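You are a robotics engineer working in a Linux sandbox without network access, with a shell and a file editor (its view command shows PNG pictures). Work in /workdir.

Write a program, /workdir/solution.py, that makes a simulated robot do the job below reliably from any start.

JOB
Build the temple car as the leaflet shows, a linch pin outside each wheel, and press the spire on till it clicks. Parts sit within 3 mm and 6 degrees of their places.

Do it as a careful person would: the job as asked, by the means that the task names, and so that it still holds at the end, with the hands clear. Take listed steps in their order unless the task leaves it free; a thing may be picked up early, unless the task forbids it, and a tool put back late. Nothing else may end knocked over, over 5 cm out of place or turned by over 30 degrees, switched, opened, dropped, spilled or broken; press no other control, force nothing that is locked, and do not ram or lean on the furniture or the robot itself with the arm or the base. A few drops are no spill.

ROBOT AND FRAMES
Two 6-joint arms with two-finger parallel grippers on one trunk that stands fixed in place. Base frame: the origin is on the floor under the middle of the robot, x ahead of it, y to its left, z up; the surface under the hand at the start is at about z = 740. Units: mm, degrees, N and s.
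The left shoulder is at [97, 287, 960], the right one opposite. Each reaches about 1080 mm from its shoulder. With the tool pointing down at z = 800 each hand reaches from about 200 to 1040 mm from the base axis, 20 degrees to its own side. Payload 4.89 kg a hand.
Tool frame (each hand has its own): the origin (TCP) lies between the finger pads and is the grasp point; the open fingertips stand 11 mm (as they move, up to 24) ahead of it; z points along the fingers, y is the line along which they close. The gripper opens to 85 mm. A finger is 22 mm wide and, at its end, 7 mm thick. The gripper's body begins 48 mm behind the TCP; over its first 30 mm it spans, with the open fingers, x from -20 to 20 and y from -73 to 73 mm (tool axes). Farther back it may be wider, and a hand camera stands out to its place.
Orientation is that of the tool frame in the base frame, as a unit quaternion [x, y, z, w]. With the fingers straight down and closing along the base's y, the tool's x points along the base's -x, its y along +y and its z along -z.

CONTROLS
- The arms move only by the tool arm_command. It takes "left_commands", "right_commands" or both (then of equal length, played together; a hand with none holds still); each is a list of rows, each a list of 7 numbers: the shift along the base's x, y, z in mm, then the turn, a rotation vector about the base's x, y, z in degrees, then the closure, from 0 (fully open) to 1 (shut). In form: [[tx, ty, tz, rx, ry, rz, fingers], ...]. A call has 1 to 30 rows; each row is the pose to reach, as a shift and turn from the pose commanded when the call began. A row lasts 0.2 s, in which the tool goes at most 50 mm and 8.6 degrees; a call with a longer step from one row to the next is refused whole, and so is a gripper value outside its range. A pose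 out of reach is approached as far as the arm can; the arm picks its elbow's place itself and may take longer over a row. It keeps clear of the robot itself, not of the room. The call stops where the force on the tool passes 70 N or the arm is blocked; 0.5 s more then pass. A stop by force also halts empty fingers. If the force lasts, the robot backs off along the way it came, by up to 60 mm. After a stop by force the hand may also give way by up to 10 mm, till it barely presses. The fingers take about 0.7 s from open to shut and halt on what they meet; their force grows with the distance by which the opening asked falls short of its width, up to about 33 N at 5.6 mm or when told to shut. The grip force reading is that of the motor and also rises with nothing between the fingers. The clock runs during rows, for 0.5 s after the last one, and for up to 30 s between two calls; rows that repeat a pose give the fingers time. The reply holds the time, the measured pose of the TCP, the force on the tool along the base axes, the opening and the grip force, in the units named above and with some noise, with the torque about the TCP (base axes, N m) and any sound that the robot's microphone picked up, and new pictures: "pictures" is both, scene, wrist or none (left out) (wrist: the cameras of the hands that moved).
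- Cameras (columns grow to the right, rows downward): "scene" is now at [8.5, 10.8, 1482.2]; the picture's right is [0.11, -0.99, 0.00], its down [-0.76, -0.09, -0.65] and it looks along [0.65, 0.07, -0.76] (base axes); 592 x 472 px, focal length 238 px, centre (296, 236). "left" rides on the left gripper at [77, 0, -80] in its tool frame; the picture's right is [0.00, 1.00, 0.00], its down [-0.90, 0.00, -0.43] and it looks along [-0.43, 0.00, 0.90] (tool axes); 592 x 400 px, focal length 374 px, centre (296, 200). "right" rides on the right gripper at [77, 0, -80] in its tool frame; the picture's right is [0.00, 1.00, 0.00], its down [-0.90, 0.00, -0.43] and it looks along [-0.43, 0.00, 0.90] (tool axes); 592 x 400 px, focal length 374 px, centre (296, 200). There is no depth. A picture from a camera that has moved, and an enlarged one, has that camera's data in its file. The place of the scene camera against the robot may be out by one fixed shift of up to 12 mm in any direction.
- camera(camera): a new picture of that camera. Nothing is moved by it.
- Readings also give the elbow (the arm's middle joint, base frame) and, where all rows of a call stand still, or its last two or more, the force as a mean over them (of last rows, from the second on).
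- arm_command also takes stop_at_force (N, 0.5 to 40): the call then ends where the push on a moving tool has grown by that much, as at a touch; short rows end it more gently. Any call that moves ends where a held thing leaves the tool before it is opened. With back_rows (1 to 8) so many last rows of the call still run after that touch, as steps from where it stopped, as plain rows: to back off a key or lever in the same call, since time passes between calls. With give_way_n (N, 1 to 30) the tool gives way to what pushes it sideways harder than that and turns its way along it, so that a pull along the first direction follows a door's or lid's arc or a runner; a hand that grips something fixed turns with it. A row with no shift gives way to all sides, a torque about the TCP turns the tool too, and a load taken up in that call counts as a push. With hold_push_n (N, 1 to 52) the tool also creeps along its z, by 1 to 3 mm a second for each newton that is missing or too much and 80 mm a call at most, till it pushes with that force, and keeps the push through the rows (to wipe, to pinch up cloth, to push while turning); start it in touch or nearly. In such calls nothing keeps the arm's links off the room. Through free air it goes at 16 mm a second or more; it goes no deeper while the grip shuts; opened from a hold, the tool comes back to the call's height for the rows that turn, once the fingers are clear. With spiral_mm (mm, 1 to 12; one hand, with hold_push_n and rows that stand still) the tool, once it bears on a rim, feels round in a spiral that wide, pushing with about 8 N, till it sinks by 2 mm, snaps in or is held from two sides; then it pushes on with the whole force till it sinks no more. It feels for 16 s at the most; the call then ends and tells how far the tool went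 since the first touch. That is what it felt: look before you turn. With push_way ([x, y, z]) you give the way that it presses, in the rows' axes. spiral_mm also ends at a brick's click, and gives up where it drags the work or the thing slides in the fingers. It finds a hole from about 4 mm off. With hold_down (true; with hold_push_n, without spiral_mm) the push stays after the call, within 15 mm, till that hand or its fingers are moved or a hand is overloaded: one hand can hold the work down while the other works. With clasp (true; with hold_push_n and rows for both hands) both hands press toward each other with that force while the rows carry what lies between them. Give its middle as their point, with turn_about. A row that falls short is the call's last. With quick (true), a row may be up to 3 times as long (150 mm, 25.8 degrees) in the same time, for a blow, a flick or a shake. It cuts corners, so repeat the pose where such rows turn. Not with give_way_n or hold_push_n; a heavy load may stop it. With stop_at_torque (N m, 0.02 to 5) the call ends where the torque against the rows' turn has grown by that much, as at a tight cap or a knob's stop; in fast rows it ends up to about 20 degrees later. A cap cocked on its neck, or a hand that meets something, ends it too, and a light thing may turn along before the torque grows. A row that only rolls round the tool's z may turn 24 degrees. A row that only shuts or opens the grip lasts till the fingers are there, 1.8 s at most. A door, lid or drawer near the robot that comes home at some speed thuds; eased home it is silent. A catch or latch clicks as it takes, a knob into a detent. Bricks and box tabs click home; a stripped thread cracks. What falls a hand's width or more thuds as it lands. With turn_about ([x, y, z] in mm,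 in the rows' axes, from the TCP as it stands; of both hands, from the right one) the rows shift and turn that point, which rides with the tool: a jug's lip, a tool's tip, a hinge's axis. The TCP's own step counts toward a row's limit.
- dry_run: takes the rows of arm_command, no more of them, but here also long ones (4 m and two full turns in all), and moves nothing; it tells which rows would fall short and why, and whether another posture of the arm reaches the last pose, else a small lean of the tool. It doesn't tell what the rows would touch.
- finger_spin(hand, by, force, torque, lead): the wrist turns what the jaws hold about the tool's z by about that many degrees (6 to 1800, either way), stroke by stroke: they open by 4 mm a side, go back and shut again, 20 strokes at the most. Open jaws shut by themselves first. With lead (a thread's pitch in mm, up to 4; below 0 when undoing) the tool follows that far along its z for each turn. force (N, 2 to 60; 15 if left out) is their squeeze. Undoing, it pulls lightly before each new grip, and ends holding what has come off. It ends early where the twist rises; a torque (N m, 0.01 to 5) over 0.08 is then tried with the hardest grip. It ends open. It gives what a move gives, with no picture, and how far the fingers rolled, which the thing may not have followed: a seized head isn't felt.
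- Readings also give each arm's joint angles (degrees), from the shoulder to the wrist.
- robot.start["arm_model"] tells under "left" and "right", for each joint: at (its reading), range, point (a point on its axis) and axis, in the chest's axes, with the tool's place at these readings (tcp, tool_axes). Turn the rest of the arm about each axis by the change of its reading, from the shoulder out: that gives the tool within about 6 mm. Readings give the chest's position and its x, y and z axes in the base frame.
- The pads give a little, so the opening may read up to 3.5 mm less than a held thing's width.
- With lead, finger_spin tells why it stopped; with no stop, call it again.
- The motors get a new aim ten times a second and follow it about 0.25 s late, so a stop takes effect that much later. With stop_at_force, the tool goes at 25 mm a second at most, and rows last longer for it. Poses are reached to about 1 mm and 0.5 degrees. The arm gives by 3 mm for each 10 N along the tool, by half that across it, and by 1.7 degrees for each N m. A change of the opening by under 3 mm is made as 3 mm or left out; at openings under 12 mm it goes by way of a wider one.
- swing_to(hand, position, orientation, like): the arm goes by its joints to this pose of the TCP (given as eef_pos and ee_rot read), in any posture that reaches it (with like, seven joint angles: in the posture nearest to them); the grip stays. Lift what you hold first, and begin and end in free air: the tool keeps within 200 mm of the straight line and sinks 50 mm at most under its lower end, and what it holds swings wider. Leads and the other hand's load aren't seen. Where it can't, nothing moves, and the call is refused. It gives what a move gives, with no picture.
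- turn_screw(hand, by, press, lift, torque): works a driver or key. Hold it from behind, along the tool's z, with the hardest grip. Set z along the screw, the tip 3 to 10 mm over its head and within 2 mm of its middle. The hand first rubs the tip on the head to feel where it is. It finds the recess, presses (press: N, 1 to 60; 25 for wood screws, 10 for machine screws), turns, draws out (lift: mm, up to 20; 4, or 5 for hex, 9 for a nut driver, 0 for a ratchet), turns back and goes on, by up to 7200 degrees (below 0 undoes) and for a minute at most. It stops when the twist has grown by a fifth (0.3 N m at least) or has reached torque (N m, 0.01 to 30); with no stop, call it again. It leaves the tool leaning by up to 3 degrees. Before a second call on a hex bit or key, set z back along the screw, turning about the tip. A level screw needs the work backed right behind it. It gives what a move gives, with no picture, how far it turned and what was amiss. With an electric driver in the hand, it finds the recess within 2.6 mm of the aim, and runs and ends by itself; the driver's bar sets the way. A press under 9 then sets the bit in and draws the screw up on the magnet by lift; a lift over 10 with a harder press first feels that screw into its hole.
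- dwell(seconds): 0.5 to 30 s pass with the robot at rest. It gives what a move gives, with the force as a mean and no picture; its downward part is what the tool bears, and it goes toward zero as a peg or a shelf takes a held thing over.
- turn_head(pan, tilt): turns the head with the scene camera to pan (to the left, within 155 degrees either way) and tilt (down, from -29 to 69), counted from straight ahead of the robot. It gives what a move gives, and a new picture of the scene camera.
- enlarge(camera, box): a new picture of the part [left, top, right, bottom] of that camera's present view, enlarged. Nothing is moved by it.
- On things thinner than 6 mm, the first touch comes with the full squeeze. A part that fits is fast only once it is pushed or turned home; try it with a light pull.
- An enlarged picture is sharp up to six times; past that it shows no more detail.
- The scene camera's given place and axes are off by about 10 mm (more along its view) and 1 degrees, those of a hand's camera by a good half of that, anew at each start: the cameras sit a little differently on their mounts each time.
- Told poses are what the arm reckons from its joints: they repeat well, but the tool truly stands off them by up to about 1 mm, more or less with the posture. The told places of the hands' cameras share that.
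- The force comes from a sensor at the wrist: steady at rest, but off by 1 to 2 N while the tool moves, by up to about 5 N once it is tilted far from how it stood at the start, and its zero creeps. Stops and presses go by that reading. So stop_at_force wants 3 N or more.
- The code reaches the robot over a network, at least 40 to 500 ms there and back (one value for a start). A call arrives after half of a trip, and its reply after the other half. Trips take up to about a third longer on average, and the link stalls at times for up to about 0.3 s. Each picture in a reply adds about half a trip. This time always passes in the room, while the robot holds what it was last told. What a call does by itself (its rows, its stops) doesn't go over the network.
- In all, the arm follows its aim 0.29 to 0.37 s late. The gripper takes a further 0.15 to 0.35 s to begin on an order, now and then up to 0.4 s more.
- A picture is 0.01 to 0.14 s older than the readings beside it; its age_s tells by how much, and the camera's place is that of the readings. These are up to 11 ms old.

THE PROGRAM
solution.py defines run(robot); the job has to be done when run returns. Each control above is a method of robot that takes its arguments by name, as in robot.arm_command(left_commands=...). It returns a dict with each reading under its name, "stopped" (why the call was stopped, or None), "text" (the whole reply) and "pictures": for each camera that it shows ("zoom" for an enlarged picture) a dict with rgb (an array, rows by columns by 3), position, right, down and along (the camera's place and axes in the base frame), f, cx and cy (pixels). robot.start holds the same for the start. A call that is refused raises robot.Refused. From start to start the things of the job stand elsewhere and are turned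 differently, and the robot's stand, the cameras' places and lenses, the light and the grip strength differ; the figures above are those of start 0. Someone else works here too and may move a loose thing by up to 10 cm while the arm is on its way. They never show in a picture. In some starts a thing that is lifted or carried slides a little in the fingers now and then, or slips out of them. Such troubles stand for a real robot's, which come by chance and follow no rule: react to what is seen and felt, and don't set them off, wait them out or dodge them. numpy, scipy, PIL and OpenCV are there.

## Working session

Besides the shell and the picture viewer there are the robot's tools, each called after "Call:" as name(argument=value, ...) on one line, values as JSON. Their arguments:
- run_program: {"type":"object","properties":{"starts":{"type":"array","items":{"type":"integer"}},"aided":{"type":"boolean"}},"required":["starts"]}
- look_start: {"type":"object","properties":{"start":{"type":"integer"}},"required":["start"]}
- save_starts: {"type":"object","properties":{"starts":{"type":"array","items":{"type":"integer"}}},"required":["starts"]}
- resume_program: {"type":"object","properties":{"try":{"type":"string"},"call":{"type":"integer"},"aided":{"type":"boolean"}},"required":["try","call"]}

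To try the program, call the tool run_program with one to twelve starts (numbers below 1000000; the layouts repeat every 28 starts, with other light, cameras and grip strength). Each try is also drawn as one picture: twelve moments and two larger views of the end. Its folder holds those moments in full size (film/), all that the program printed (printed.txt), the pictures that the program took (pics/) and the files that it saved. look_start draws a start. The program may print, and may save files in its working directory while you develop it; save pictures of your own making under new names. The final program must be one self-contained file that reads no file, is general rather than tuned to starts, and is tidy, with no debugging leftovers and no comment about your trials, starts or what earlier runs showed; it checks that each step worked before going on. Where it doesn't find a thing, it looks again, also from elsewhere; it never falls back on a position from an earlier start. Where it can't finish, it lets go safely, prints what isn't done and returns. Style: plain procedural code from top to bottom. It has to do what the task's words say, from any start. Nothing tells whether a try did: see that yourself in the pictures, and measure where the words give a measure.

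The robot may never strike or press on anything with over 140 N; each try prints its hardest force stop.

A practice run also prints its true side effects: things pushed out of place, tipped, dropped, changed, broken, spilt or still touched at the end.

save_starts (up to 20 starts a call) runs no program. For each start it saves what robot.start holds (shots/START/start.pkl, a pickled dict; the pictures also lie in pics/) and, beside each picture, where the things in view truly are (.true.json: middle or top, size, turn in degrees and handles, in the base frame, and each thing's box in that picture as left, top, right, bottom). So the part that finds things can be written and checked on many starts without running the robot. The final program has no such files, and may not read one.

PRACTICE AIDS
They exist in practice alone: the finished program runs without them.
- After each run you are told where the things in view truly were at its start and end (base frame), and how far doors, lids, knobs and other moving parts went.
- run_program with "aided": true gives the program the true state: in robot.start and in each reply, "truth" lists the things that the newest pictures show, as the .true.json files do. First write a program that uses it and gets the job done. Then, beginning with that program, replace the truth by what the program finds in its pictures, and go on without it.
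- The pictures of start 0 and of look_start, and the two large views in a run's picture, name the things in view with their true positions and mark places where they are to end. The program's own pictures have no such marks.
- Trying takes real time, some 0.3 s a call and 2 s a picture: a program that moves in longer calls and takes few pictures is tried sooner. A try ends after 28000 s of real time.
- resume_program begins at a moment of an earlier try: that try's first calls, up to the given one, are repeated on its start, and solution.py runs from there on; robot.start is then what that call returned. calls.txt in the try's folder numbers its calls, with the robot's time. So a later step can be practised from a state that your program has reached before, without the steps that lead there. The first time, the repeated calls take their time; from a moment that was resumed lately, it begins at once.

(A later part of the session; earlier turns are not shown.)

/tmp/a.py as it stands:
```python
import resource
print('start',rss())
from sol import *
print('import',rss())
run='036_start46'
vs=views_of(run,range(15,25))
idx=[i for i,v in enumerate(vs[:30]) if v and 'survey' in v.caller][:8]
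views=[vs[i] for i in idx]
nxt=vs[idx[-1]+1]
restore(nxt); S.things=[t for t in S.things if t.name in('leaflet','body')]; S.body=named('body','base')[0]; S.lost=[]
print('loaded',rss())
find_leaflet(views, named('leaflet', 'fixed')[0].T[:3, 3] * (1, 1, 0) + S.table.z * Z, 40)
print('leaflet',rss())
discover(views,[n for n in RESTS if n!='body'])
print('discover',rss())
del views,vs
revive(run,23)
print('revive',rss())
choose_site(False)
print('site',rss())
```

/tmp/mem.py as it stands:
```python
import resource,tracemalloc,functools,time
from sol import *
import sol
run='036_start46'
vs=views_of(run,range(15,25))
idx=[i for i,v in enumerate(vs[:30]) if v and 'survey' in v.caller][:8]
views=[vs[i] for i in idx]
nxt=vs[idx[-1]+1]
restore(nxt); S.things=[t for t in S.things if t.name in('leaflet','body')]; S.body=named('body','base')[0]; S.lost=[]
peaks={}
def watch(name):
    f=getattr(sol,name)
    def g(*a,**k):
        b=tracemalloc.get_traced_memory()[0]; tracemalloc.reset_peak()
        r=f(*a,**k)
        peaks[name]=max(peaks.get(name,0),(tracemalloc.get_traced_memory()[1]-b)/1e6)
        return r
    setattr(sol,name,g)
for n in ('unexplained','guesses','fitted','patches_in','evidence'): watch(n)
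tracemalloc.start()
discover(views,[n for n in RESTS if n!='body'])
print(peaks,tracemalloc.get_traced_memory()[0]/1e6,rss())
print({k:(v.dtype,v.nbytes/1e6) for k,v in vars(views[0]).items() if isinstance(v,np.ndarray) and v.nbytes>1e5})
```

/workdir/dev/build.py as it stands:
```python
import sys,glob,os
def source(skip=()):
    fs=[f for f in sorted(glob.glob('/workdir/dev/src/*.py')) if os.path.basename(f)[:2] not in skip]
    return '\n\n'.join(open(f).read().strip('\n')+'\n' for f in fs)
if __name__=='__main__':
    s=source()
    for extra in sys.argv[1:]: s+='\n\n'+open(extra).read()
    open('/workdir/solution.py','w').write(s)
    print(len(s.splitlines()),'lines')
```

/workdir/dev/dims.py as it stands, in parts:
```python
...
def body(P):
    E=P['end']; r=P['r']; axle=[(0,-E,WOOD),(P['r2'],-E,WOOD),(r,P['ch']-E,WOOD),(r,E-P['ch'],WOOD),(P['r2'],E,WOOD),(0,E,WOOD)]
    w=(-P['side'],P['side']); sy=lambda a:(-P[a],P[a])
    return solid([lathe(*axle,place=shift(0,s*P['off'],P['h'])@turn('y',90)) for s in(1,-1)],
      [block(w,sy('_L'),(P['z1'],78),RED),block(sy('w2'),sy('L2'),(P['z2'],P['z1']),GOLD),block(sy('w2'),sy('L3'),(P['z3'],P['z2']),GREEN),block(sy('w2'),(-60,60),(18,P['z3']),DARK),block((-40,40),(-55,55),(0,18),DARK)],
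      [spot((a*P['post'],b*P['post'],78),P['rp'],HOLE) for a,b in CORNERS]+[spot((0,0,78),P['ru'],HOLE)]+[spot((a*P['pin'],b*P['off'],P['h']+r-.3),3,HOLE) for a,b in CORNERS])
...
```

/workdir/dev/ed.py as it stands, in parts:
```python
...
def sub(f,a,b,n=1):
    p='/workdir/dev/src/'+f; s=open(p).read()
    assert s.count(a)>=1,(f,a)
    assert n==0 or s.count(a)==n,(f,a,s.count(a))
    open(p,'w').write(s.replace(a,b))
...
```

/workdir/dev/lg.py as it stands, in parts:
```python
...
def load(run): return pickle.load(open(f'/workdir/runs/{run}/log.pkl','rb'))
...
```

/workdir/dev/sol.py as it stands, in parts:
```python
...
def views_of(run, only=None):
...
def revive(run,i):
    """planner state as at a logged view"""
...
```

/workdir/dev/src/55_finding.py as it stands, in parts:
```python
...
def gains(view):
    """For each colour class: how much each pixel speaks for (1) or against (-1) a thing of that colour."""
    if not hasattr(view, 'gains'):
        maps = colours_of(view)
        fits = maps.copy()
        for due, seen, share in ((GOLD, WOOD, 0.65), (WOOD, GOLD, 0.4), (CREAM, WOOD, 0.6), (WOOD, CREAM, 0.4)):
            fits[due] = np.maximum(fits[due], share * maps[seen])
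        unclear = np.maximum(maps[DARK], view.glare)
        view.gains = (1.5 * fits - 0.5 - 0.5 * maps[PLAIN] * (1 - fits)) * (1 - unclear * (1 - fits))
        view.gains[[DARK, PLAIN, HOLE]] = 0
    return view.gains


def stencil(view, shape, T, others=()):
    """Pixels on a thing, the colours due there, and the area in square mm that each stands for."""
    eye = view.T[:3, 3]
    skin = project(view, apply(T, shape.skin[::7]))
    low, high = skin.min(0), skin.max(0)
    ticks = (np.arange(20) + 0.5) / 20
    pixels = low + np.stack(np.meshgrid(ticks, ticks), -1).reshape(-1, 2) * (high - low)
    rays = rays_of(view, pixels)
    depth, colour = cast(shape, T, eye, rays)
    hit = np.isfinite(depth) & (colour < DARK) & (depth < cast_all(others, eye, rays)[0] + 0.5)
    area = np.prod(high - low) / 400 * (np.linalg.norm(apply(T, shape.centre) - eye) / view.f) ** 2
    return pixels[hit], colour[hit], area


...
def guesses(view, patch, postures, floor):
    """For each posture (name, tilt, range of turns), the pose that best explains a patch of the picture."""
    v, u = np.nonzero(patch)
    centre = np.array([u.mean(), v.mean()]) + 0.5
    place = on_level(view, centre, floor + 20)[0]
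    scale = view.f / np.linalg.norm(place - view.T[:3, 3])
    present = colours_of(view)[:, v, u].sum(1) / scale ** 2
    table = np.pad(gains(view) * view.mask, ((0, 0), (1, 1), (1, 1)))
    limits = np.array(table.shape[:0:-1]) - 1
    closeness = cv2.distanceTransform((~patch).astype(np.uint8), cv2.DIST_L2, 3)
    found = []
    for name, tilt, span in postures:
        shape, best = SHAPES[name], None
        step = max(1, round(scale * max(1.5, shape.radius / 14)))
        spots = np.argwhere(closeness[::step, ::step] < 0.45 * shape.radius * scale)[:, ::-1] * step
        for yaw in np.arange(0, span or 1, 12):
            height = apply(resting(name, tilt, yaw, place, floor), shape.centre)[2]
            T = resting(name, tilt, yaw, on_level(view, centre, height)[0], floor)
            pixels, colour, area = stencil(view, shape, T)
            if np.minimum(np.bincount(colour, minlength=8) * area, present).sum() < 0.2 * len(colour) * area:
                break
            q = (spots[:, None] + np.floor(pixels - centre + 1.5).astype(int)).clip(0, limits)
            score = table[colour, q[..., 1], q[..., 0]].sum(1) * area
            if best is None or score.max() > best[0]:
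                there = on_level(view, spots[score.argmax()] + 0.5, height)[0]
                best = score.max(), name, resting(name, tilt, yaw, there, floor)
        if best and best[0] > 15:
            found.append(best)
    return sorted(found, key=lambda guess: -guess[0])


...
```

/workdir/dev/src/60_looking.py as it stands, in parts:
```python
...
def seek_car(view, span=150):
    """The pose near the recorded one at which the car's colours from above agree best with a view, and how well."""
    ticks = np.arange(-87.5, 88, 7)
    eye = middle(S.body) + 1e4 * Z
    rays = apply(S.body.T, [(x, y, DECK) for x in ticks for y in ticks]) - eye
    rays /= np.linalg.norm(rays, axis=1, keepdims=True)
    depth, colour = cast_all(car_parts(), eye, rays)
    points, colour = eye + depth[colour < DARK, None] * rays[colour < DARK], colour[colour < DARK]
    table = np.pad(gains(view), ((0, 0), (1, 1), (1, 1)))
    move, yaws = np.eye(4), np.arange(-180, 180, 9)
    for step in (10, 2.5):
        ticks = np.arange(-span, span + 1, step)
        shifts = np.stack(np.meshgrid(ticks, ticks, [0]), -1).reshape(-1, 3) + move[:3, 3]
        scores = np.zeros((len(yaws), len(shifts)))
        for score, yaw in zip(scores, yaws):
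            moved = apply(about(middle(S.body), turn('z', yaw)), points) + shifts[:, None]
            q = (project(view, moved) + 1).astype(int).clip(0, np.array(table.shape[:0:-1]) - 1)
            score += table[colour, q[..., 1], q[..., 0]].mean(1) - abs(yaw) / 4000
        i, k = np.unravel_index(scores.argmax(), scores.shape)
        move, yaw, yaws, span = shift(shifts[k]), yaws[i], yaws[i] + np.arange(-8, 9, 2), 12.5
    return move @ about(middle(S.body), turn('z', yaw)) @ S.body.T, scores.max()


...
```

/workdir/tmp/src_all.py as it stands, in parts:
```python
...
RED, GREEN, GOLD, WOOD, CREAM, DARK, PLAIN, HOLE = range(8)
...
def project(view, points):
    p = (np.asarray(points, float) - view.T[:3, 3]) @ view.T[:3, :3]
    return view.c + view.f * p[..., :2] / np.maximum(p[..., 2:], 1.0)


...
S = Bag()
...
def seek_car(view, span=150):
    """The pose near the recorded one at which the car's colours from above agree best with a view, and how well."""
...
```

```bash
cd /workdir/dev; export OMP_NUM_THREADS=1; grep -n "gains" src/*.py | grep -v "Channel"; cat x_run.py; cat > /tmp/b.py <<'E'
from ed import *
sub('55_finding.py','''    """For each colour class: how much each pixel speaks for (1) or against (-1) a thing of that colour."""''','''    """For each bright colour: how much each pixel speaks for (1) or against (-1) a thing of that colour."""''')
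sub('55_finding.py','''        fits = maps.copy()
''','''        fits = maps[:DARK].copy()
''')
sub('55_finding.py','''        view.gains[[DARK, PLAIN, HOLE]] = 0
''','')
sub('55_finding.py','''    limits = np.array(table.shape[:0:-1]) - 1
    closeness''','''    closeness''')
sub('55_finding.py','''            q = (spots[:, None] + np.floor(pixels - centre + 1.5).astype(int)).clip(0, limits)
            score = table[colour, q[..., 1], q[..., 0]].sum(1) * area
''','''            offsets = np.floor(pixels - centre + 0.5).astype(int)
            score = area * np.concatenate([read(table, colour, some[:, None] + offsets).sum(1)
                                           for some in np.array_split(spots, len(spots) // 400 + 1)])
''')
sub('55_finding.py','''    table = np.pad(gains(view) * view.mask, ((0, 0), (1, 1), (1, 1)))
''','''    table = bordered(gains(view) * view.mask)
''')
sub('55_finding.py','''def stencil(''','''def bordered(maps):
    return np.pad(maps, ((0, 0), (1, 1), (1, 1)))


def read(table, colour, pixels):
    """The values of bordered maps at whole pixels; outside the picture they are those of the border."""
    _, height, width = table.shape
    return table[colour, (pixels[..., 1] + 1).clip(0, height - 1), (pixels[..., 0] + 1).clip(0, width - 1)]


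def stencil(''')
sub('60_looking.py','''    table = np.pad(gains(view), ((0, 0), (1, 1), (1, 1)))
''','''    table = bordered(gains(view))
''')
sub('60_looking.py','''            q = (project(view, moved) + 1).astype(int).clip(0, np.array(table.shape[:0:-1]) - 1)
            score += table[colour, q[..., 1], q[..., 0]].mean(1) - abs(yaw) / 4000
''','''            score += read(table, colour, np.floor(project(view, moved)).astype(int)).mean(1) - abs(yaw) / 4000
''')
E
python3 - < /tmp/b.py; python3 - < /tmp/mem.py; python3 - < /tmp/a.py
```

```text
src/20_parts.py:128:    """The places on the body in the leaflet's order; each part goes in against its own z, for `stroke` mm."""
src/55_finding.py:57:    """The leaning board whose border is brightest against what lies around it, within a span of a place."""
src/55_finding.py:138:def gains(view):
src/55_finding.py:139:    """For each colour class: how much each pixel speaks for (1) or against (-1) a thing of that colour."""
src/55_finding.py:140:    if not hasattr(view, 'gains'):
src/55_finding.py:146:        view.gains = (1.5 * fits - 0.5 - 0.5 * maps[PLAIN] * (1 - fits)) * (1 - unclear * (1 - fits))
src/55_finding.py:147:        view.gains[[DARK, PLAIN, HOLE]] = 0
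src/55_finding.py:148:    return view.gains
src/55_finding.py:166:    """The area that speaks for a thing at its pose, less that against it, and the area that shows at all."""
src/55_finding.py:173:    return area * np.array([gains(view)[colour[shown], v, u] @ weight, weight.sum()])
src/55_finding.py:183:    table = np.pad(gains(view) * view.mask, ((0, 0), (1, 1), (1, 1)))
src/55_finding.py:351:    """A part that lies at any height and tilt, on other things or against them, if several views agree on it."""
src/60_looking.py:171:    table = np.pad(gains(view), ((0, 0), (1, 1), (1, 1)))
_run = run
def run(robot):
    try:
        _run(_Counted(robot))
    except Exception:
        TRACE(traceback.format_exc()); print('EXC')
    TRACE('end', time.time() - _T0)
{'unexplained': 34.648771, 'patches_in': 6.892137, 'guesses': 21.018982, 'evidence': 20.851925, 'fitted': 3.932115} 116.299718 (240, 240)
{'png': (dtype('uint8'), 0.274642), 'rgb': (dtype('uint8'), 0.7104), 'colours': (dtype('float32'), 7.5776), 'smooth': (dtype('float32'), 2.8416), 'glare': (dtype('float32'), 0.9472), 'mask': (dtype('bool'), 0.2368), 'seeds': (dtype('bool'), 0.2368), 'gains': (dtype('float32'), 4.736)}
start (10, 10)
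import (94, 94)
loaded (107, 108)
leaflet (117, 108)
discover (241, 241)
revive (241, 147)
site (241, 147)
```

```bash
cd /workdir/dev; export OMP_NUM_THREADS=1; cat > /tmp/a.py <<'E'
import pickle,glob,numpy as np
from sol import *
def all_views(run):
    f=open(run+'/views.pkl','rb')
    while True:
        try: yield pickle.load(f)
        except Exception: return
first=True
for run in sorted(glob.glob('/workdir/runs/03[0-26]_start*')):
    last={}
    for d in all_views(run):
        for t in d['truth'] or []:
            if first: print(t); first=False
            last[t['name']]=t
    b=np.array(last['car body']['middle'])
    print(run[-12:],*['%s %.1f'%(n.split()[0] if 'roof' in n else n.split()[-1],np.hypot(*(np.array(last[n]['middle'])-b)[:2])) for n in ('little brass urn','car canopy','green roof tier','red roof tier','yellow roof tier','brass spire') if n in last])
E
python3 - < /tmp/a.py; sed -n 20,145p src/20_parts.py
```

```text
{'name': 'car body', 'centre': [580.0, 43.0, 779.0], 'size': [176.0, 162.0, 78.0], 'yaw': -176.0, 'tilt': 0, 'foot_top_z': [740.0, 818.0]}
    axle = [(0, -AXLE_END, WOOD), (5, -AXLE_END, WOOD), (7, 2.5 - AXLE_END, WOOD),
            (7, AXLE_END - 2.5, WOOD), (5, AXLE_END, WOOD), (0, AXLE_END, WOOD)]
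    wide = (-SIDE, SIDE)
    return {
        'body': solid(
            [lathe(*axle, place=shift(0, s * AXLE_OFFSET, AXLE_HEIGHT) @ turn('y', 90)) for s in (1, -1)],
            [block(wide, (-81, 81), (66, DECK), RED), block(wide, (-74, 74), (54.5, 66), GOLD),
             block(wide, (-67, 67), (42.5, 54.5), GREEN), block(wide, (-60, 60), (18, 42.5), DARK),
             block((-40, 40), (-55, 55), (0, 18), DARK)],
            [spot((a * POST, b * POST, DECK), 5, HOLE) for a, b in CORNERS] + [spot((0, 0, DECK), 12.5, HOLE)]
            + [spot((a * PIN_PLACE, b * AXLE_OFFSET, AXLE_HEIGHT + 6.7), 3, HOLE) for a, b in CORNERS]),
        'wheel': solid([lathe(
            (7.6, -10, CREAM), (9, -11, GOLD), (11, -10, GOLD), (11, -6, GREEN), (16, -6, GOLD), (23, -6, RED),
            (28, -6, RED), (29, -5, RED), (29, 5, RED), (28, 6, RED), (23, 6, GOLD), (16, 6, GREEN),
            (11, 6, GOLD), (11, 10, GOLD), (9, 11, CREAM), (7.6, 10, HOLE), (7.6, -10, HOLE))]),
        'pin': solid([lathe((0, 0, WOOD), (1.2, 0, WOOD), (2.4, 3, WOOD), (2.4, 19, GREEN), (5, 19, GREEN),
                            (6, 20, GREEN), (6, 32, GREEN), (4, 35, GREEN), (0, 35, GREEN))]),
        'urn': solid([lathe((0, 0, GOLD), (9.5, 0, GOLD), (11.7, 2, GOLD), (11.7, 12, GOLD), (10, 13, GOLD),
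                            (13.5, 17, GOLD), (16, 24, GOLD), (14, 31, GOLD), (7, 36, GOLD), (11, 39, GOLD),
                            (6, 41, GOLD), (7, 44, GOLD), (1, 51, GOLD), (0, 51, GOLD))]),
        'pillar': solid([lathe(
            (0, 0, CREAM), (3, 0, CREAM), (4.5, 2, CREAM), (4.5, 10, GOLD), (8, 10, GOLD), (8, 16, GOLD),
            (6, 18.5, GOLD), (7.8, 22.3, GREEN), (6.2, 26.5, GREEN), (6.6, 38.2, GOLD), (7.8, 41.2, RED),
            (7.8, 49.2, GOLD), (6.6, 52.2, GREEN), (6.2, 63.5, GREEN), (7.8, 67.7, GOLD), (6, 71.5, GOLD),
            (8, 74, GOLD), (8, 80, RED), (4.5, 80, CREAM), (4.5, 88, CREAM), (3, 90, CREAM), (0, 90, CREAM))]),
        'canopy': solid(
            [lathe((25, 10, RED), (25, DRUM, RED), (5, DRUM, WOOD), (5, MAST - 3, WOOD), (3, MAST, WOOD),
                   (0, MAST, WOOD))],
            [block((-47, 47), (-47, 47), (0, 10), GOLD)],
            [spot((a * POST, b * POST, 10), 5.6, HOLE) for a, b in CORNERS]),
        'green tier': tier_shape(46, 42, 26, GREEN),
        'red tier': tier_shape(37, 33.5, 20, RED),
        'yellow tier': tier_shape(28, 25, 14, GOLD),
        'spire': solid([lathe((0, 12, HOLE), (5.2, 12, HOLE), (5.2, 2, GOLD), (7, 0, GOLD), (11, 0, GOLD),
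                              (11, 14, GOLD), (8, 14, GOLD), (12, 19, GOLD), (11.5, 24, GOLD), (4, 29, GOLD),
                              (7, 32, GOLD), (3, 35.7, GOLD), (0.5, 46, GOLD), (0, 46, GOLD))]),
        'pillar rack': solid([], [block((-45, 45), (-13, 13), (0, 12), WOOD)]),
        'pin rack': solid([], [block((-37, 37), (-11, 11), (0, 21), WOOD)],
                          [spot((s * 25.5, 0, 21), 3, HOLE) for s in (1, -1)]),
        'wheel rack': solid([], [block((-20, 20), rail, (0, 10), WOOD) for rail in ((7, 11), (-11, -7))]
                            + [block(end, (-7, 7), (0, 5), WOOD) for end in ((19.5, 24), (-24, -19.5))]),
        'leaflet': solid([], [block((0, 2), (-215, 215), (0, 305), CREAM)]),
    }


SHAPES = kit_shapes()

RACKS = ('pillar rack', 'pin rack', 'wheel rack')
ON_MAST = ('green tier', 'red tier', 'yellow tier', 'spire')

# How each thing can rest on the table: the tilt of its z, and the range of turns in which it looks different.
RESTS = {'body': [(0, 180)], 'wheel': [(90, 180), (0, 0)], 'pin': [(90, 360)], 'urn': [(0, 0), (80.5, 360)],
         'pillar': [(0, 0), (90, 360)], 'canopy': [(0, 90)], 'green tier': [(0, 0)], 'red tier': [(0, 0)],
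         'yellow tier': [(0, 0)], 'spire': [(85, 360), (0, 0)],
         'pillar rack': [(0, 180)], 'pin rack': [(0, 180)], 'wheel rack': [(0, 180)]}

# How things may also lie after a fall.
UPSETS = {'pin': [(180, 0)], 'canopy': [(113.5, 360)], 'green tier': [(180, 0)], 'red tier': [(180, 0)],
          'yellow tier': [(180, 0)]}


def grip(use, way, height, width, depth, offset=0):
    """A way to hold a part: at a height on its z, the fingertips `depth` past that place."""
    axes = {'top': turn('x', 180), 'bottom': np.eye(4), 'side': turn('y', -90), 'other side': turn('y', 90),
            'ends': turn('y', 90) @ turn('z', 90), 'other ends': turn('y', 90) @ turn('z', -90)}[way]
    return Bag(use=use, frame=shift(0, 0, height) @ axes, offset=offset, width=width, depth=depth, slant=37)


def rim_grip(width):
    """The way to hold a tier that lies upside down: aslant across its rim, so that the other hand can turn it over."""
    return Bag(use='give', frame=shift(0, 0, 1.5) @ turn('y', 55), offset=0, width=width, depth=8, slant=60)


def contact(held, lean):
    """The tool's axes, at the middle of the pads' touch, for a grip that leans by this much."""
    return held.frame @ turn('y', lean) @ shift(held.offset, 0, 0)


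def side_grips(use, heights, width, depth):
    return [grip(use, way, height, width, depth) for height in heights for way in ('side', 'other side')]


def end_grips(length, depth):
    return [grip('spare', way, length / 2, length, depth, offset)
            for offset in (0, 7, -7) for way in ('ends', 'other ends')]


# The first grip is the one for mounting; 'give' grips leave room for it; 'spare' ones only move the part.
GRIPS = {
    'wheel': [grip('mount', 'side', 0, 57.5, 8, 6.5), grip('give', 'top', 0, 57.5, 7),
              *side_grips('spare', (0, 10), 57.5, 5), grip('spare', 'ends', 0, 12, -13)],
    'pin': [grip('mount', 'top', 29, 12, 5.5, 4), *side_grips('give', (5,), 4.8, 6),
            *side_grips('spare', (33, 39), 12, 6), *side_grips('spare', (-2, -5), 4.8, 6), *end_grips(35, 6),
            grip('spare', 'bottom', 7, 4.8, 6)],
    'urn': [grip('mount', 'top', 24, 31.5, 7), *side_grips('give', (-1,), 23.4, 8),
            *side_grips('spare', (24, 31), 31.5, 8)],
    'pillar': [grip('mount', 'top', 73, 15.8, 8), *side_grips('give', (33, 16), 15.8, 7),
               *side_grips('spare', (57, 74), 15.8, 7)],
    'canopy': [grip('mount', 'top', 82, 10, 12), *side_grips('spare', (55,), 10, 9)],
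    'green tier': [grip('mount', 'top', 20, 52, 5)],
    'red tier': [grip('mount', 'top', 20, 40, 5), rim_grip(74)],
    'yellow tier': [grip('mount', 'top', 20, 28, 5), rim_grip(56)],
    'spire': [grip('mount', 'top', 21, 24, 5), *side_grips('give', (0,), 22, 8), *side_grips('spare', (-6,), 22, 8),
              *side_grips('spare', (22, 29), 24, 8), *end_grips(46, 8)],
}


def leaflet_steps():
    """The places on the body in the leaflet's order; each part goes in against its own z, for `stroke` mm."""
    roof = DECK + 70
    places = [('wheel', shift(a * 56.5, b * AXLE_OFFSET, AXLE_HEIGHT) @ turn('z', 90 + 90 * a) @ turn('y', -90), 42.5)
              for a, b in CORNERS]
    places += [('pin', shift(a * PIN_PLACE, b * AXLE_OFFSET, AXLE_HEIGHT - 12), 19) for a, b in CORNERS]
    places += [('urn', shift(0, 0, DECK - 12), 12)]
    places += [('pillar', shift(a * POST, b * POST, DECK - PEG), PEG) for a, b in CORNERS]
    places += [('canopy', shift(0, 0, roof), PEG)]
    places += [(name, shift(0, 0, roof + DRUM + k * TIER), MAST - DRUM - k * TIER)
               for k, name in enumerate(ON_MAST)]
    return [Bag(name=name, seat=seat, stroke=stroke, part=None, seen=False, felt=False)
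            for name, seat, stroke in places]Traceback (most recent call last):
  File "<stdin>", line 15, in <module>
KeyError: 'middle'
```

```bash
cd /workdir/dev; export OMP_NUM_THREADS=1; sed -i "s/\['middle'\]/['centre']/g" /tmp/a.py; python3 - < /tmp/a.py; sed -n 1,19p src/20_parts.py
```

```text
{'name': 'car body', 'centre': [580.0, 43.0, 779.0], 'size': [176.0, 162.0, 78.0], 'yaw': -176.0, 'tilt': 0, 'foot_top_z': [740.0, 818.0]}
030_start112 urn 1.0 canopy 1.0 green 1.0 red 1.0 yellow 1.4 spire 389.0
030_start113 urn 1.0 canopy 1.0 green 1.0 red 2.0 yellow 1.0 spire 318.9
030_start114 urn 1.4 canopy 1.0 green 1.4 red 1.0 yellow 1.4 spire 0.0
030_start115 urn 1.0 canopy 0.0 green 1.0 red 1.0 yellow 0.0 spire 456.0
030_start116 urn 0.0 canopy 1.4 green 1.0 red 1.4 yellow 1.4
030_start117 urn 1.0 canopy 1.4 green 1.0 red 1.4 yellow 410.7 spire 246.0
030_start118 urn 1.0 canopy 0.0 green 1.0 red 1.0 yellow 1.0 spire 225.9
030_start119 urn 0.0 canopy 1.0 green 1.4 red 1.4 yellow 1.0 spire 203.3
030_start120 urn 0.0 canopy 1.0 green 0.0 red 1.0 yellow 1.0 spire 177.8
030_start121 urn 0.0 canopy 1.4 green 1.0 red 2.0 yellow 1.4 spire 245.9
/030_start96 urn 0.0 canopy 1.4 green 1.4 red 1.4 yellow 1.4 spire 417.0
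/030_start97 urn 1.0 canopy 1.0 green 0.0 red 0.0 yellow 0.0 spire 458.6
031_start122 urn 0.0 canopy 1.0 green 1.0 red 1.0 yellow 0.0 spire 229.5
031_start123 urn 1.0 canopy 0.0 green 0.0 red 0.0 yellow 0.0 spire 234.6
031_start124 urn 0.0 canopy 1.4 green 2.2 red 1.4 yellow 1.4 spire 413.9
031_start125 urn 1.4 canopy 1.4 green 1.4 red 1.4
031_start140 urn 1.4 canopy 1.4 green 2.2 red 1.0 yellow 1.4 spire 386.7
031_start141 urn 0.0 canopy 0.0 green 0.0 red 0.0 yellow 0.0 spire 164.2
031_start142 urn 0.0 canopy 1.4 green 1.0 red 1.0 yellow 1.0 spire 1.4
031_start143 urn 1.0 canopy 1.4 green 2.2 red 1.4 yellow 2.2 spire 428.0
031_start144 urn 0.0 canopy 1.0 green 1.0 red 1.0 yellow 1.4 spire 266.3
031_start145 urn 1.4 canopy 2.0 green 2.0 red 2.0 yellow 2.2 spire 169.1
031_start146 urn 0.0 canopy 1.0 green 1.0 red 1.0 yellow 1.0 spire 272.9
031_start147 urn 1.0 canopy 1.0 green 1.0 red 0.0 yellow 1.4 spire 203.3
032_start143 urn 0.0 canopy 1.0 green 2.0 red 1.0 yellow 2.2 spire 428.1
032_start145 urn 0.0 canopy 1.0 green 1.4 red 1.0 yellow 1.4 spire 169.1
032_start148 urn 1.0 canopy 1.0 green 1.0 red 0.0 yellow 0.0 spire 211.8
032_start149 urn 0.0 canopy 0.0 green 1.0 red 1.0 yellow 0.0 spire 246.5
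032_start150 urn 1.0 canopy 0.0 green 1.0 red 0.0 yellow 0.0 spire 191.0
032_start151 urn 1.0 canopy 1.0 green 0.0 red 1.0 yellow 0.0 spire 243.2
032_start152 urn 0.0 canopy 1.0 green 1.4 red 1.4 yellow 0.0 spire 414.8
032_start153 urn 1.0 canopy 1.4 green 1.4 red 1.4 yellow 331.9 spire 433.2
032_start168 urn 1.0 canopy 1.0 green 2.0 red 1.4 yellow 1.0 spire 388.0
032_start169 urn 1.0 canopy 1.4 green 1.0 red 1.4 yellow 1.0 spire 187.0
032_start174 urn 1.0 canopy 1.0 green 1.0 red 1.0 yellow 1.0 spire 221.3
032_start175 urn 1.0 canopy 0.0 green 0.0 red 0.0 yellow 1.0 spire 203.6
/036_start42 urn 1.0 canopy 1.0 green 0.0 red 1.0 yellow 0.0 spire 363.7
/036_start43 urn 1.0 canopy 0.0 green 1.0 red 0.0 yellow 1.4 spire 0.0
/036_start44 urn 1.0 canopy 0.0 green 1.0 red 1.0 yellow 1.0 spire 314.4
/036_start45 urn 1.0 canopy 1.4 green 1.4 red 1.4 yellow 1.0 spire 218.3
/036_start46 urn 1.0 canopy 1.4 green 1.0 red 1.4 yellow 2.2 spire 253.4
/036_start47 urn 1.0 canopy 1.4 green 1.4 red 1.4 yellow 1.0 spire 375.5
/036_start48 urn 0.0 canopy 1.0 green 1.0 red 1.0 yellow 1.0
/036_start49 urn 0.0 canopy 1.0 green 1.0 red 1.0 yellow 1.0 spire 187.2
/036_start50 urn 1.4 canopy 1.0 green 1.0 red 1.0 yellow 1.0 spire 262.9
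/036_start51 urn 1.0 canopy 1.0 green 0.0 red 1.0
/036_start52 urn 0.0 canopy 1.0 green 1.4 red 1.4 yellow 1.0 spire 519.6
/036_start53 urn 0.0 canopy 0.0 green 0.0 red 0.0 yellow 1.0 spire 321.7
# ---------------------------------------------------------------- the kit, in mm, each part standing on z = 0

DECK = 78.0
SIDE = 45.0
AXLE_HEIGHT, AXLE_OFFSET, AXLE_END, PIN_PLACE = 32.3, 46.0, 88.0, 75.6
POST = 31.0
PEG = 10.0
DRUM, TIER, MAST = 26.0, 24.0, 110.3
LEAFLET_LEAN = 31.0
CORNERS = [(1, 1), (1, -1), (-1, 1), (-1, -1)]


def tier_shape(rim, band, collar, colour):
    return solid([lathe((5.8, 0, colour), (rim, 0, CREAM), (rim, 3, CREAM), (band, 4.6, colour),
                        (collar, 13.4, colour), (collar, 17.2, CREAM), (collar, 20.3, colour),
                        (collar, TIER, colour), (5.8, TIER, HOLE), (5.8, 0, HOLE))])


def kit_shapes():
```

```bash
cd /workdir; cat > dev/ends.py <<'E'
import sys,glob,cv2,numpy as np
rows=[]
for run in sys.argv[1:]:
    p=sorted(glob.glob(f'/workdir/runs/{run}/pics/*.png'))[-3:]
    ims=[cv2.resize(cv2.imread(q),(500,338)) for q in p]
    cv2.putText(ims[0],run,(5,20),0,0.7,(0,255,255),2)
    rows.append(np.hstack(ims))
cv2.imwrite('/workdir/tmp/v.png',np.vstack(rows))
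E
python3 dev/ends.py 037_start26 037_start27 037_start54 037_start55; cp tmp/v.png tmp/e1.png; python3 dev/ends.py 037_start70 037_start71 037_start72 037_start73; cp tmp/v.png tmp/e2.png;  python3 dev/ends.py 037_start75 037_start76 037_start77; cp tmp/v.png tmp/e3.png
```

```text
(no output)
```

View /workdir/tmp/e1.png

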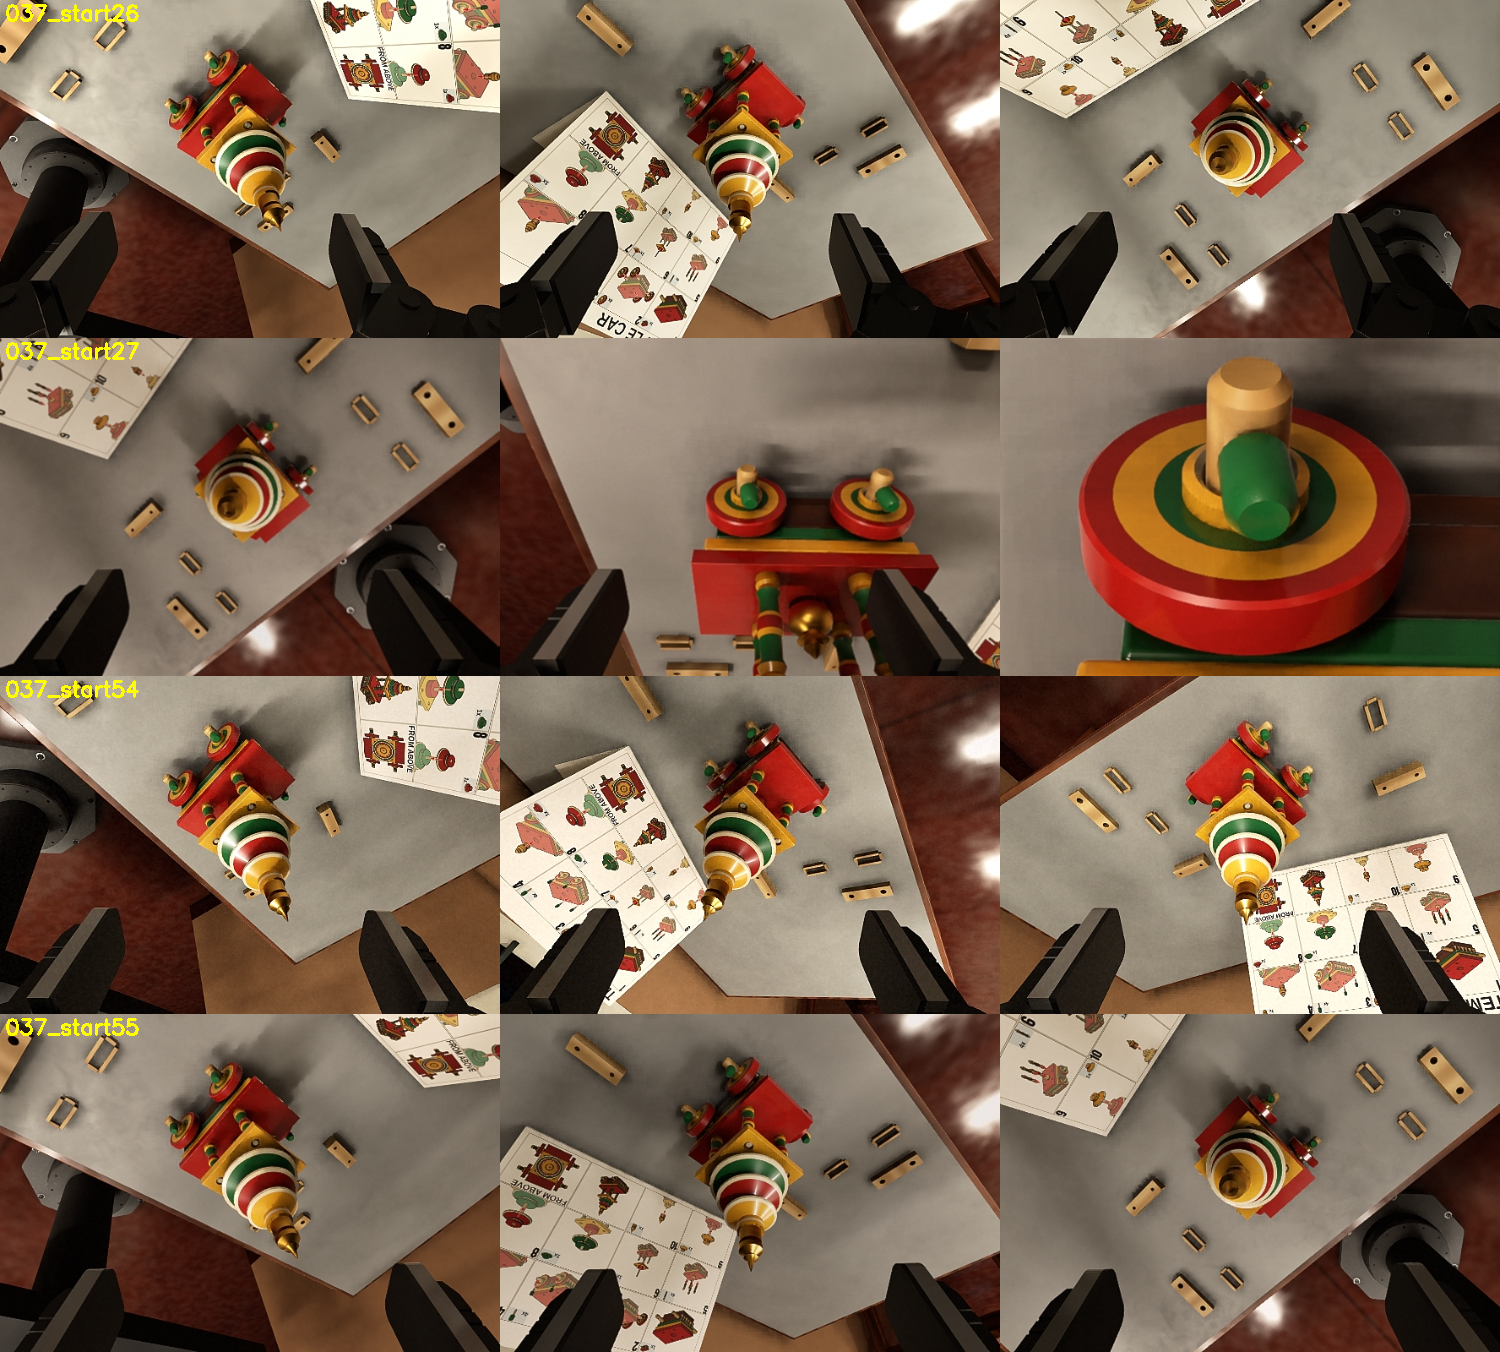

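View /workdir/tmp/e2.png

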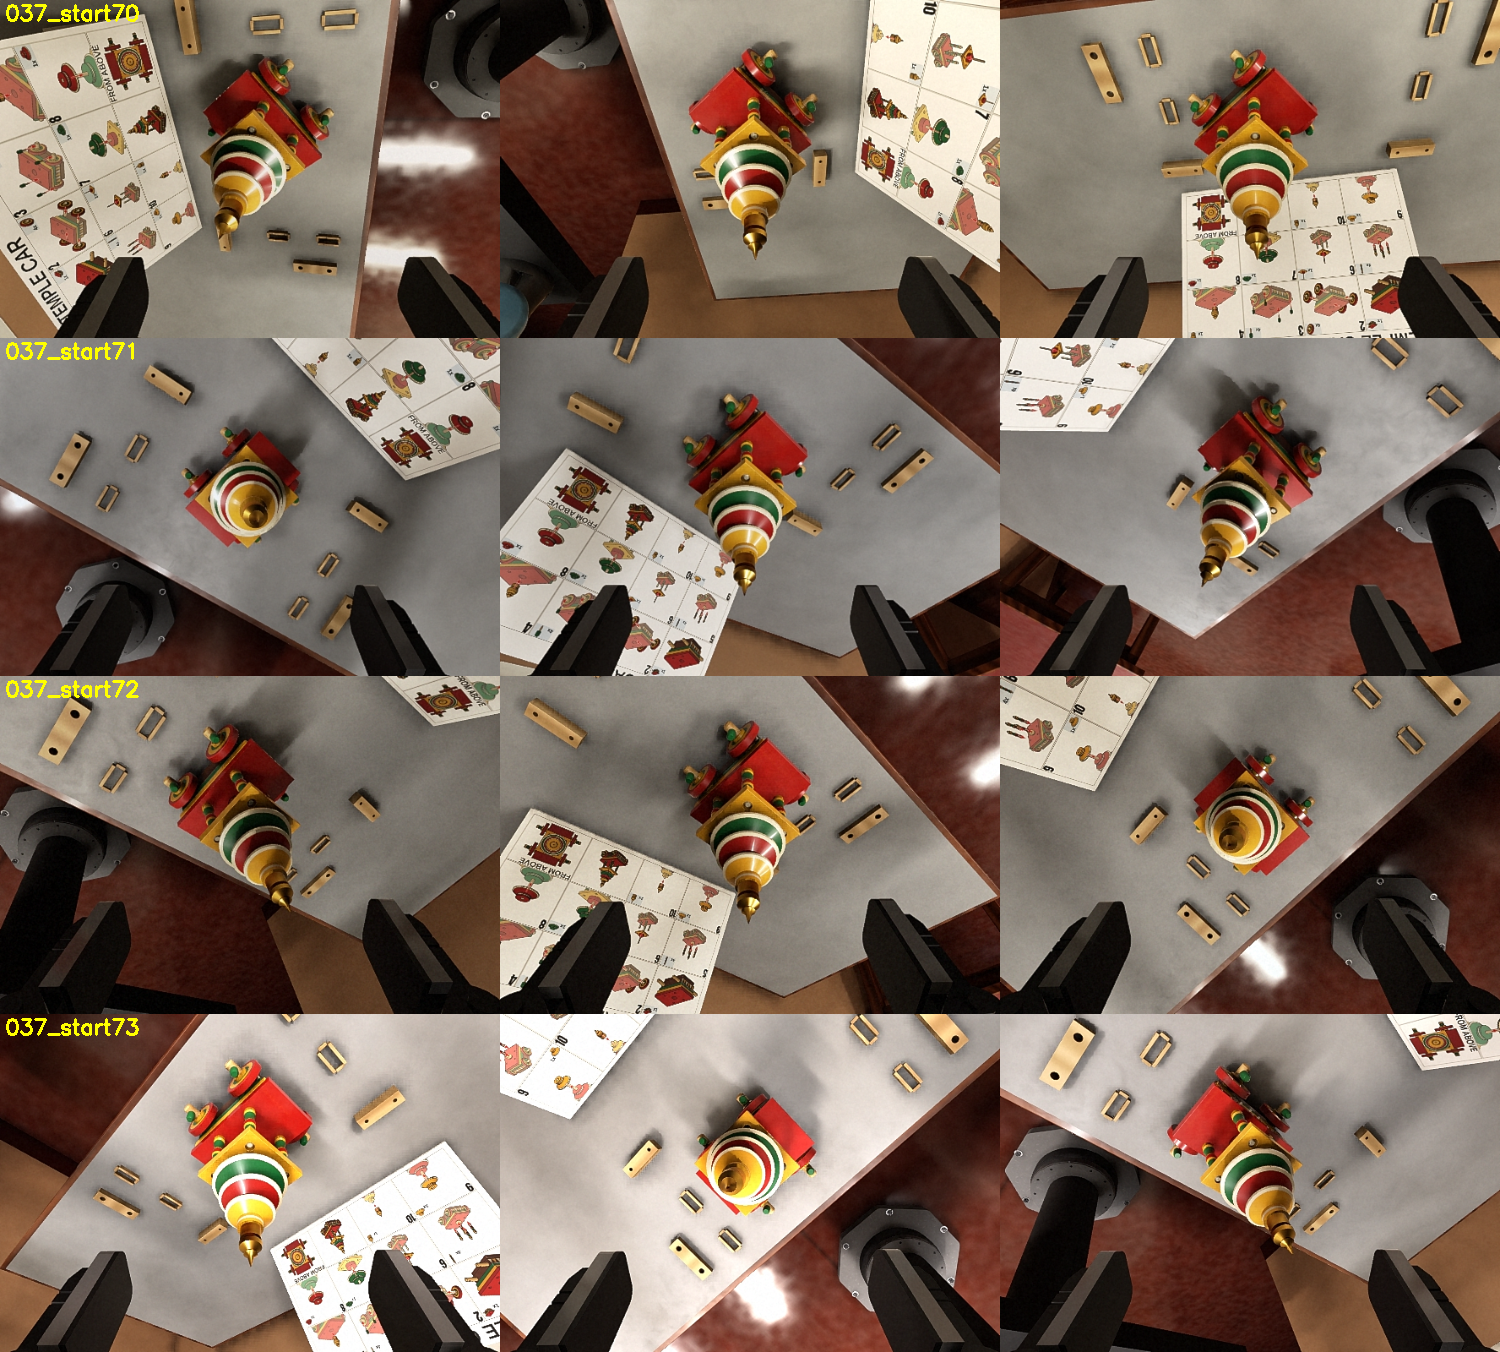

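View /workdir/tmp/e3.png

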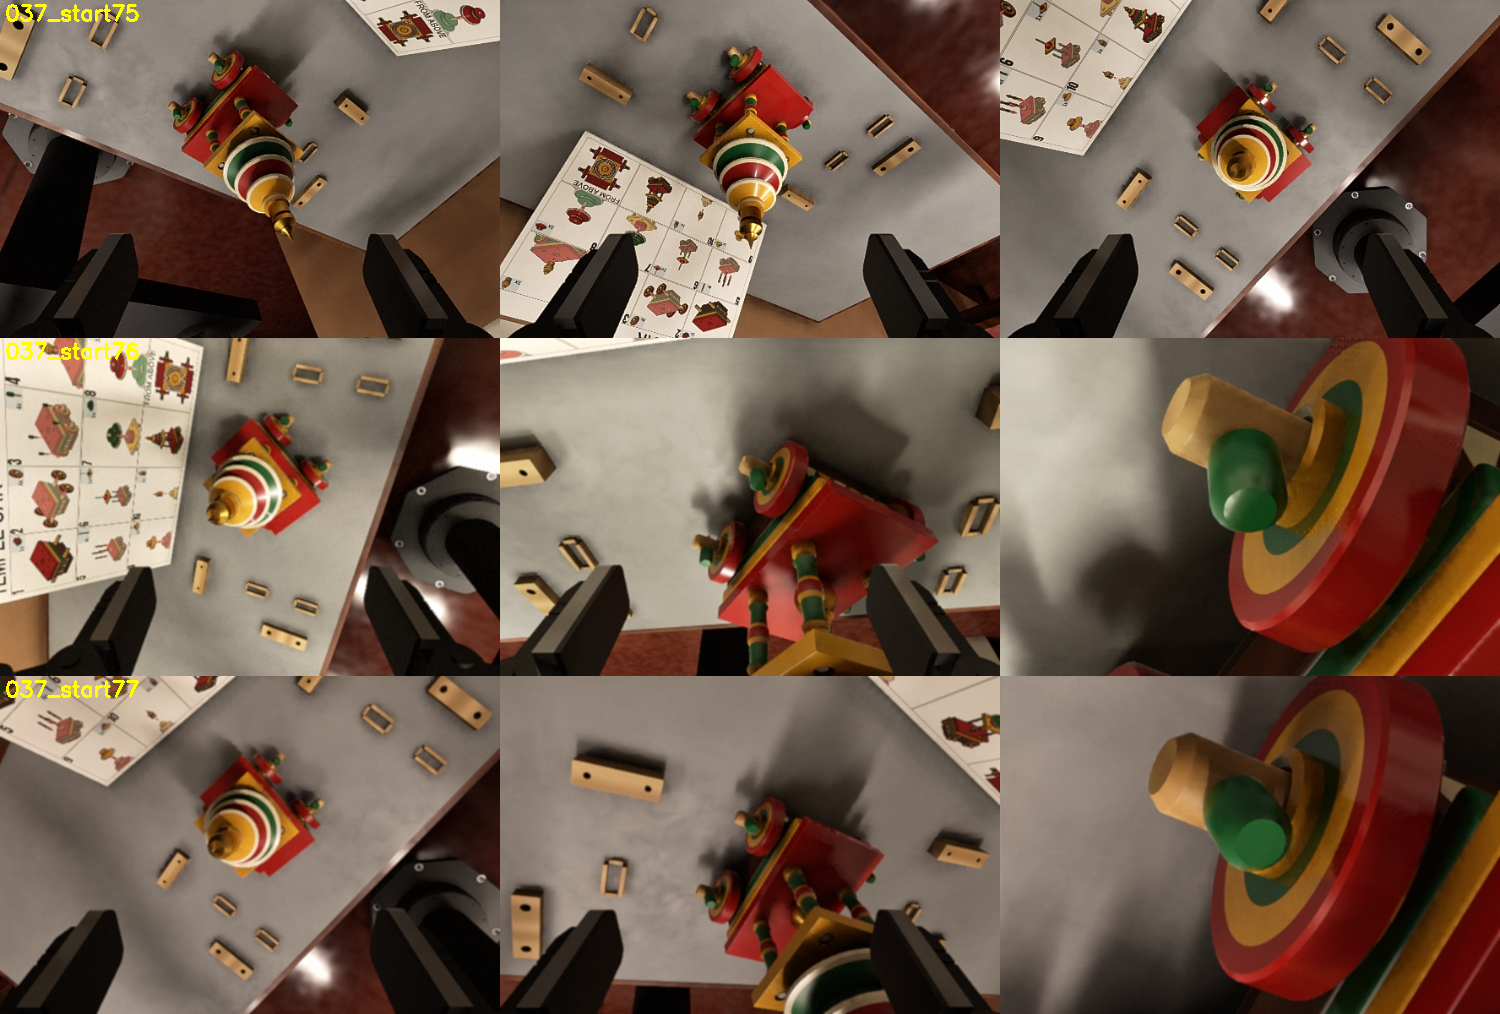

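```bash
cd /workdir/dev; export OMP_NUM_THREADS=1; python3 - <<'E'
from sol import *
v=revive('036_start53',54); v=views_of('036_start53',[54])[54]
T,a=seek_car(v); print((T[:3,3]-S.body.T[:3,3]).round(1),a)
E
python3 final.py | tail -2
nohup sh -c 'for i in $(seq 900); do echo $(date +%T) $(free -m | awk "/Mem/{print \$7}") $(ps -eo rss --sort=-rss | sed -n 2p); sleep 4; done' > /workdir/tmp/mem.log 2>&1 &
```

```text
[0. 0. 0.] 0.9340848922729492
attributes never read set()
2892 lines
```

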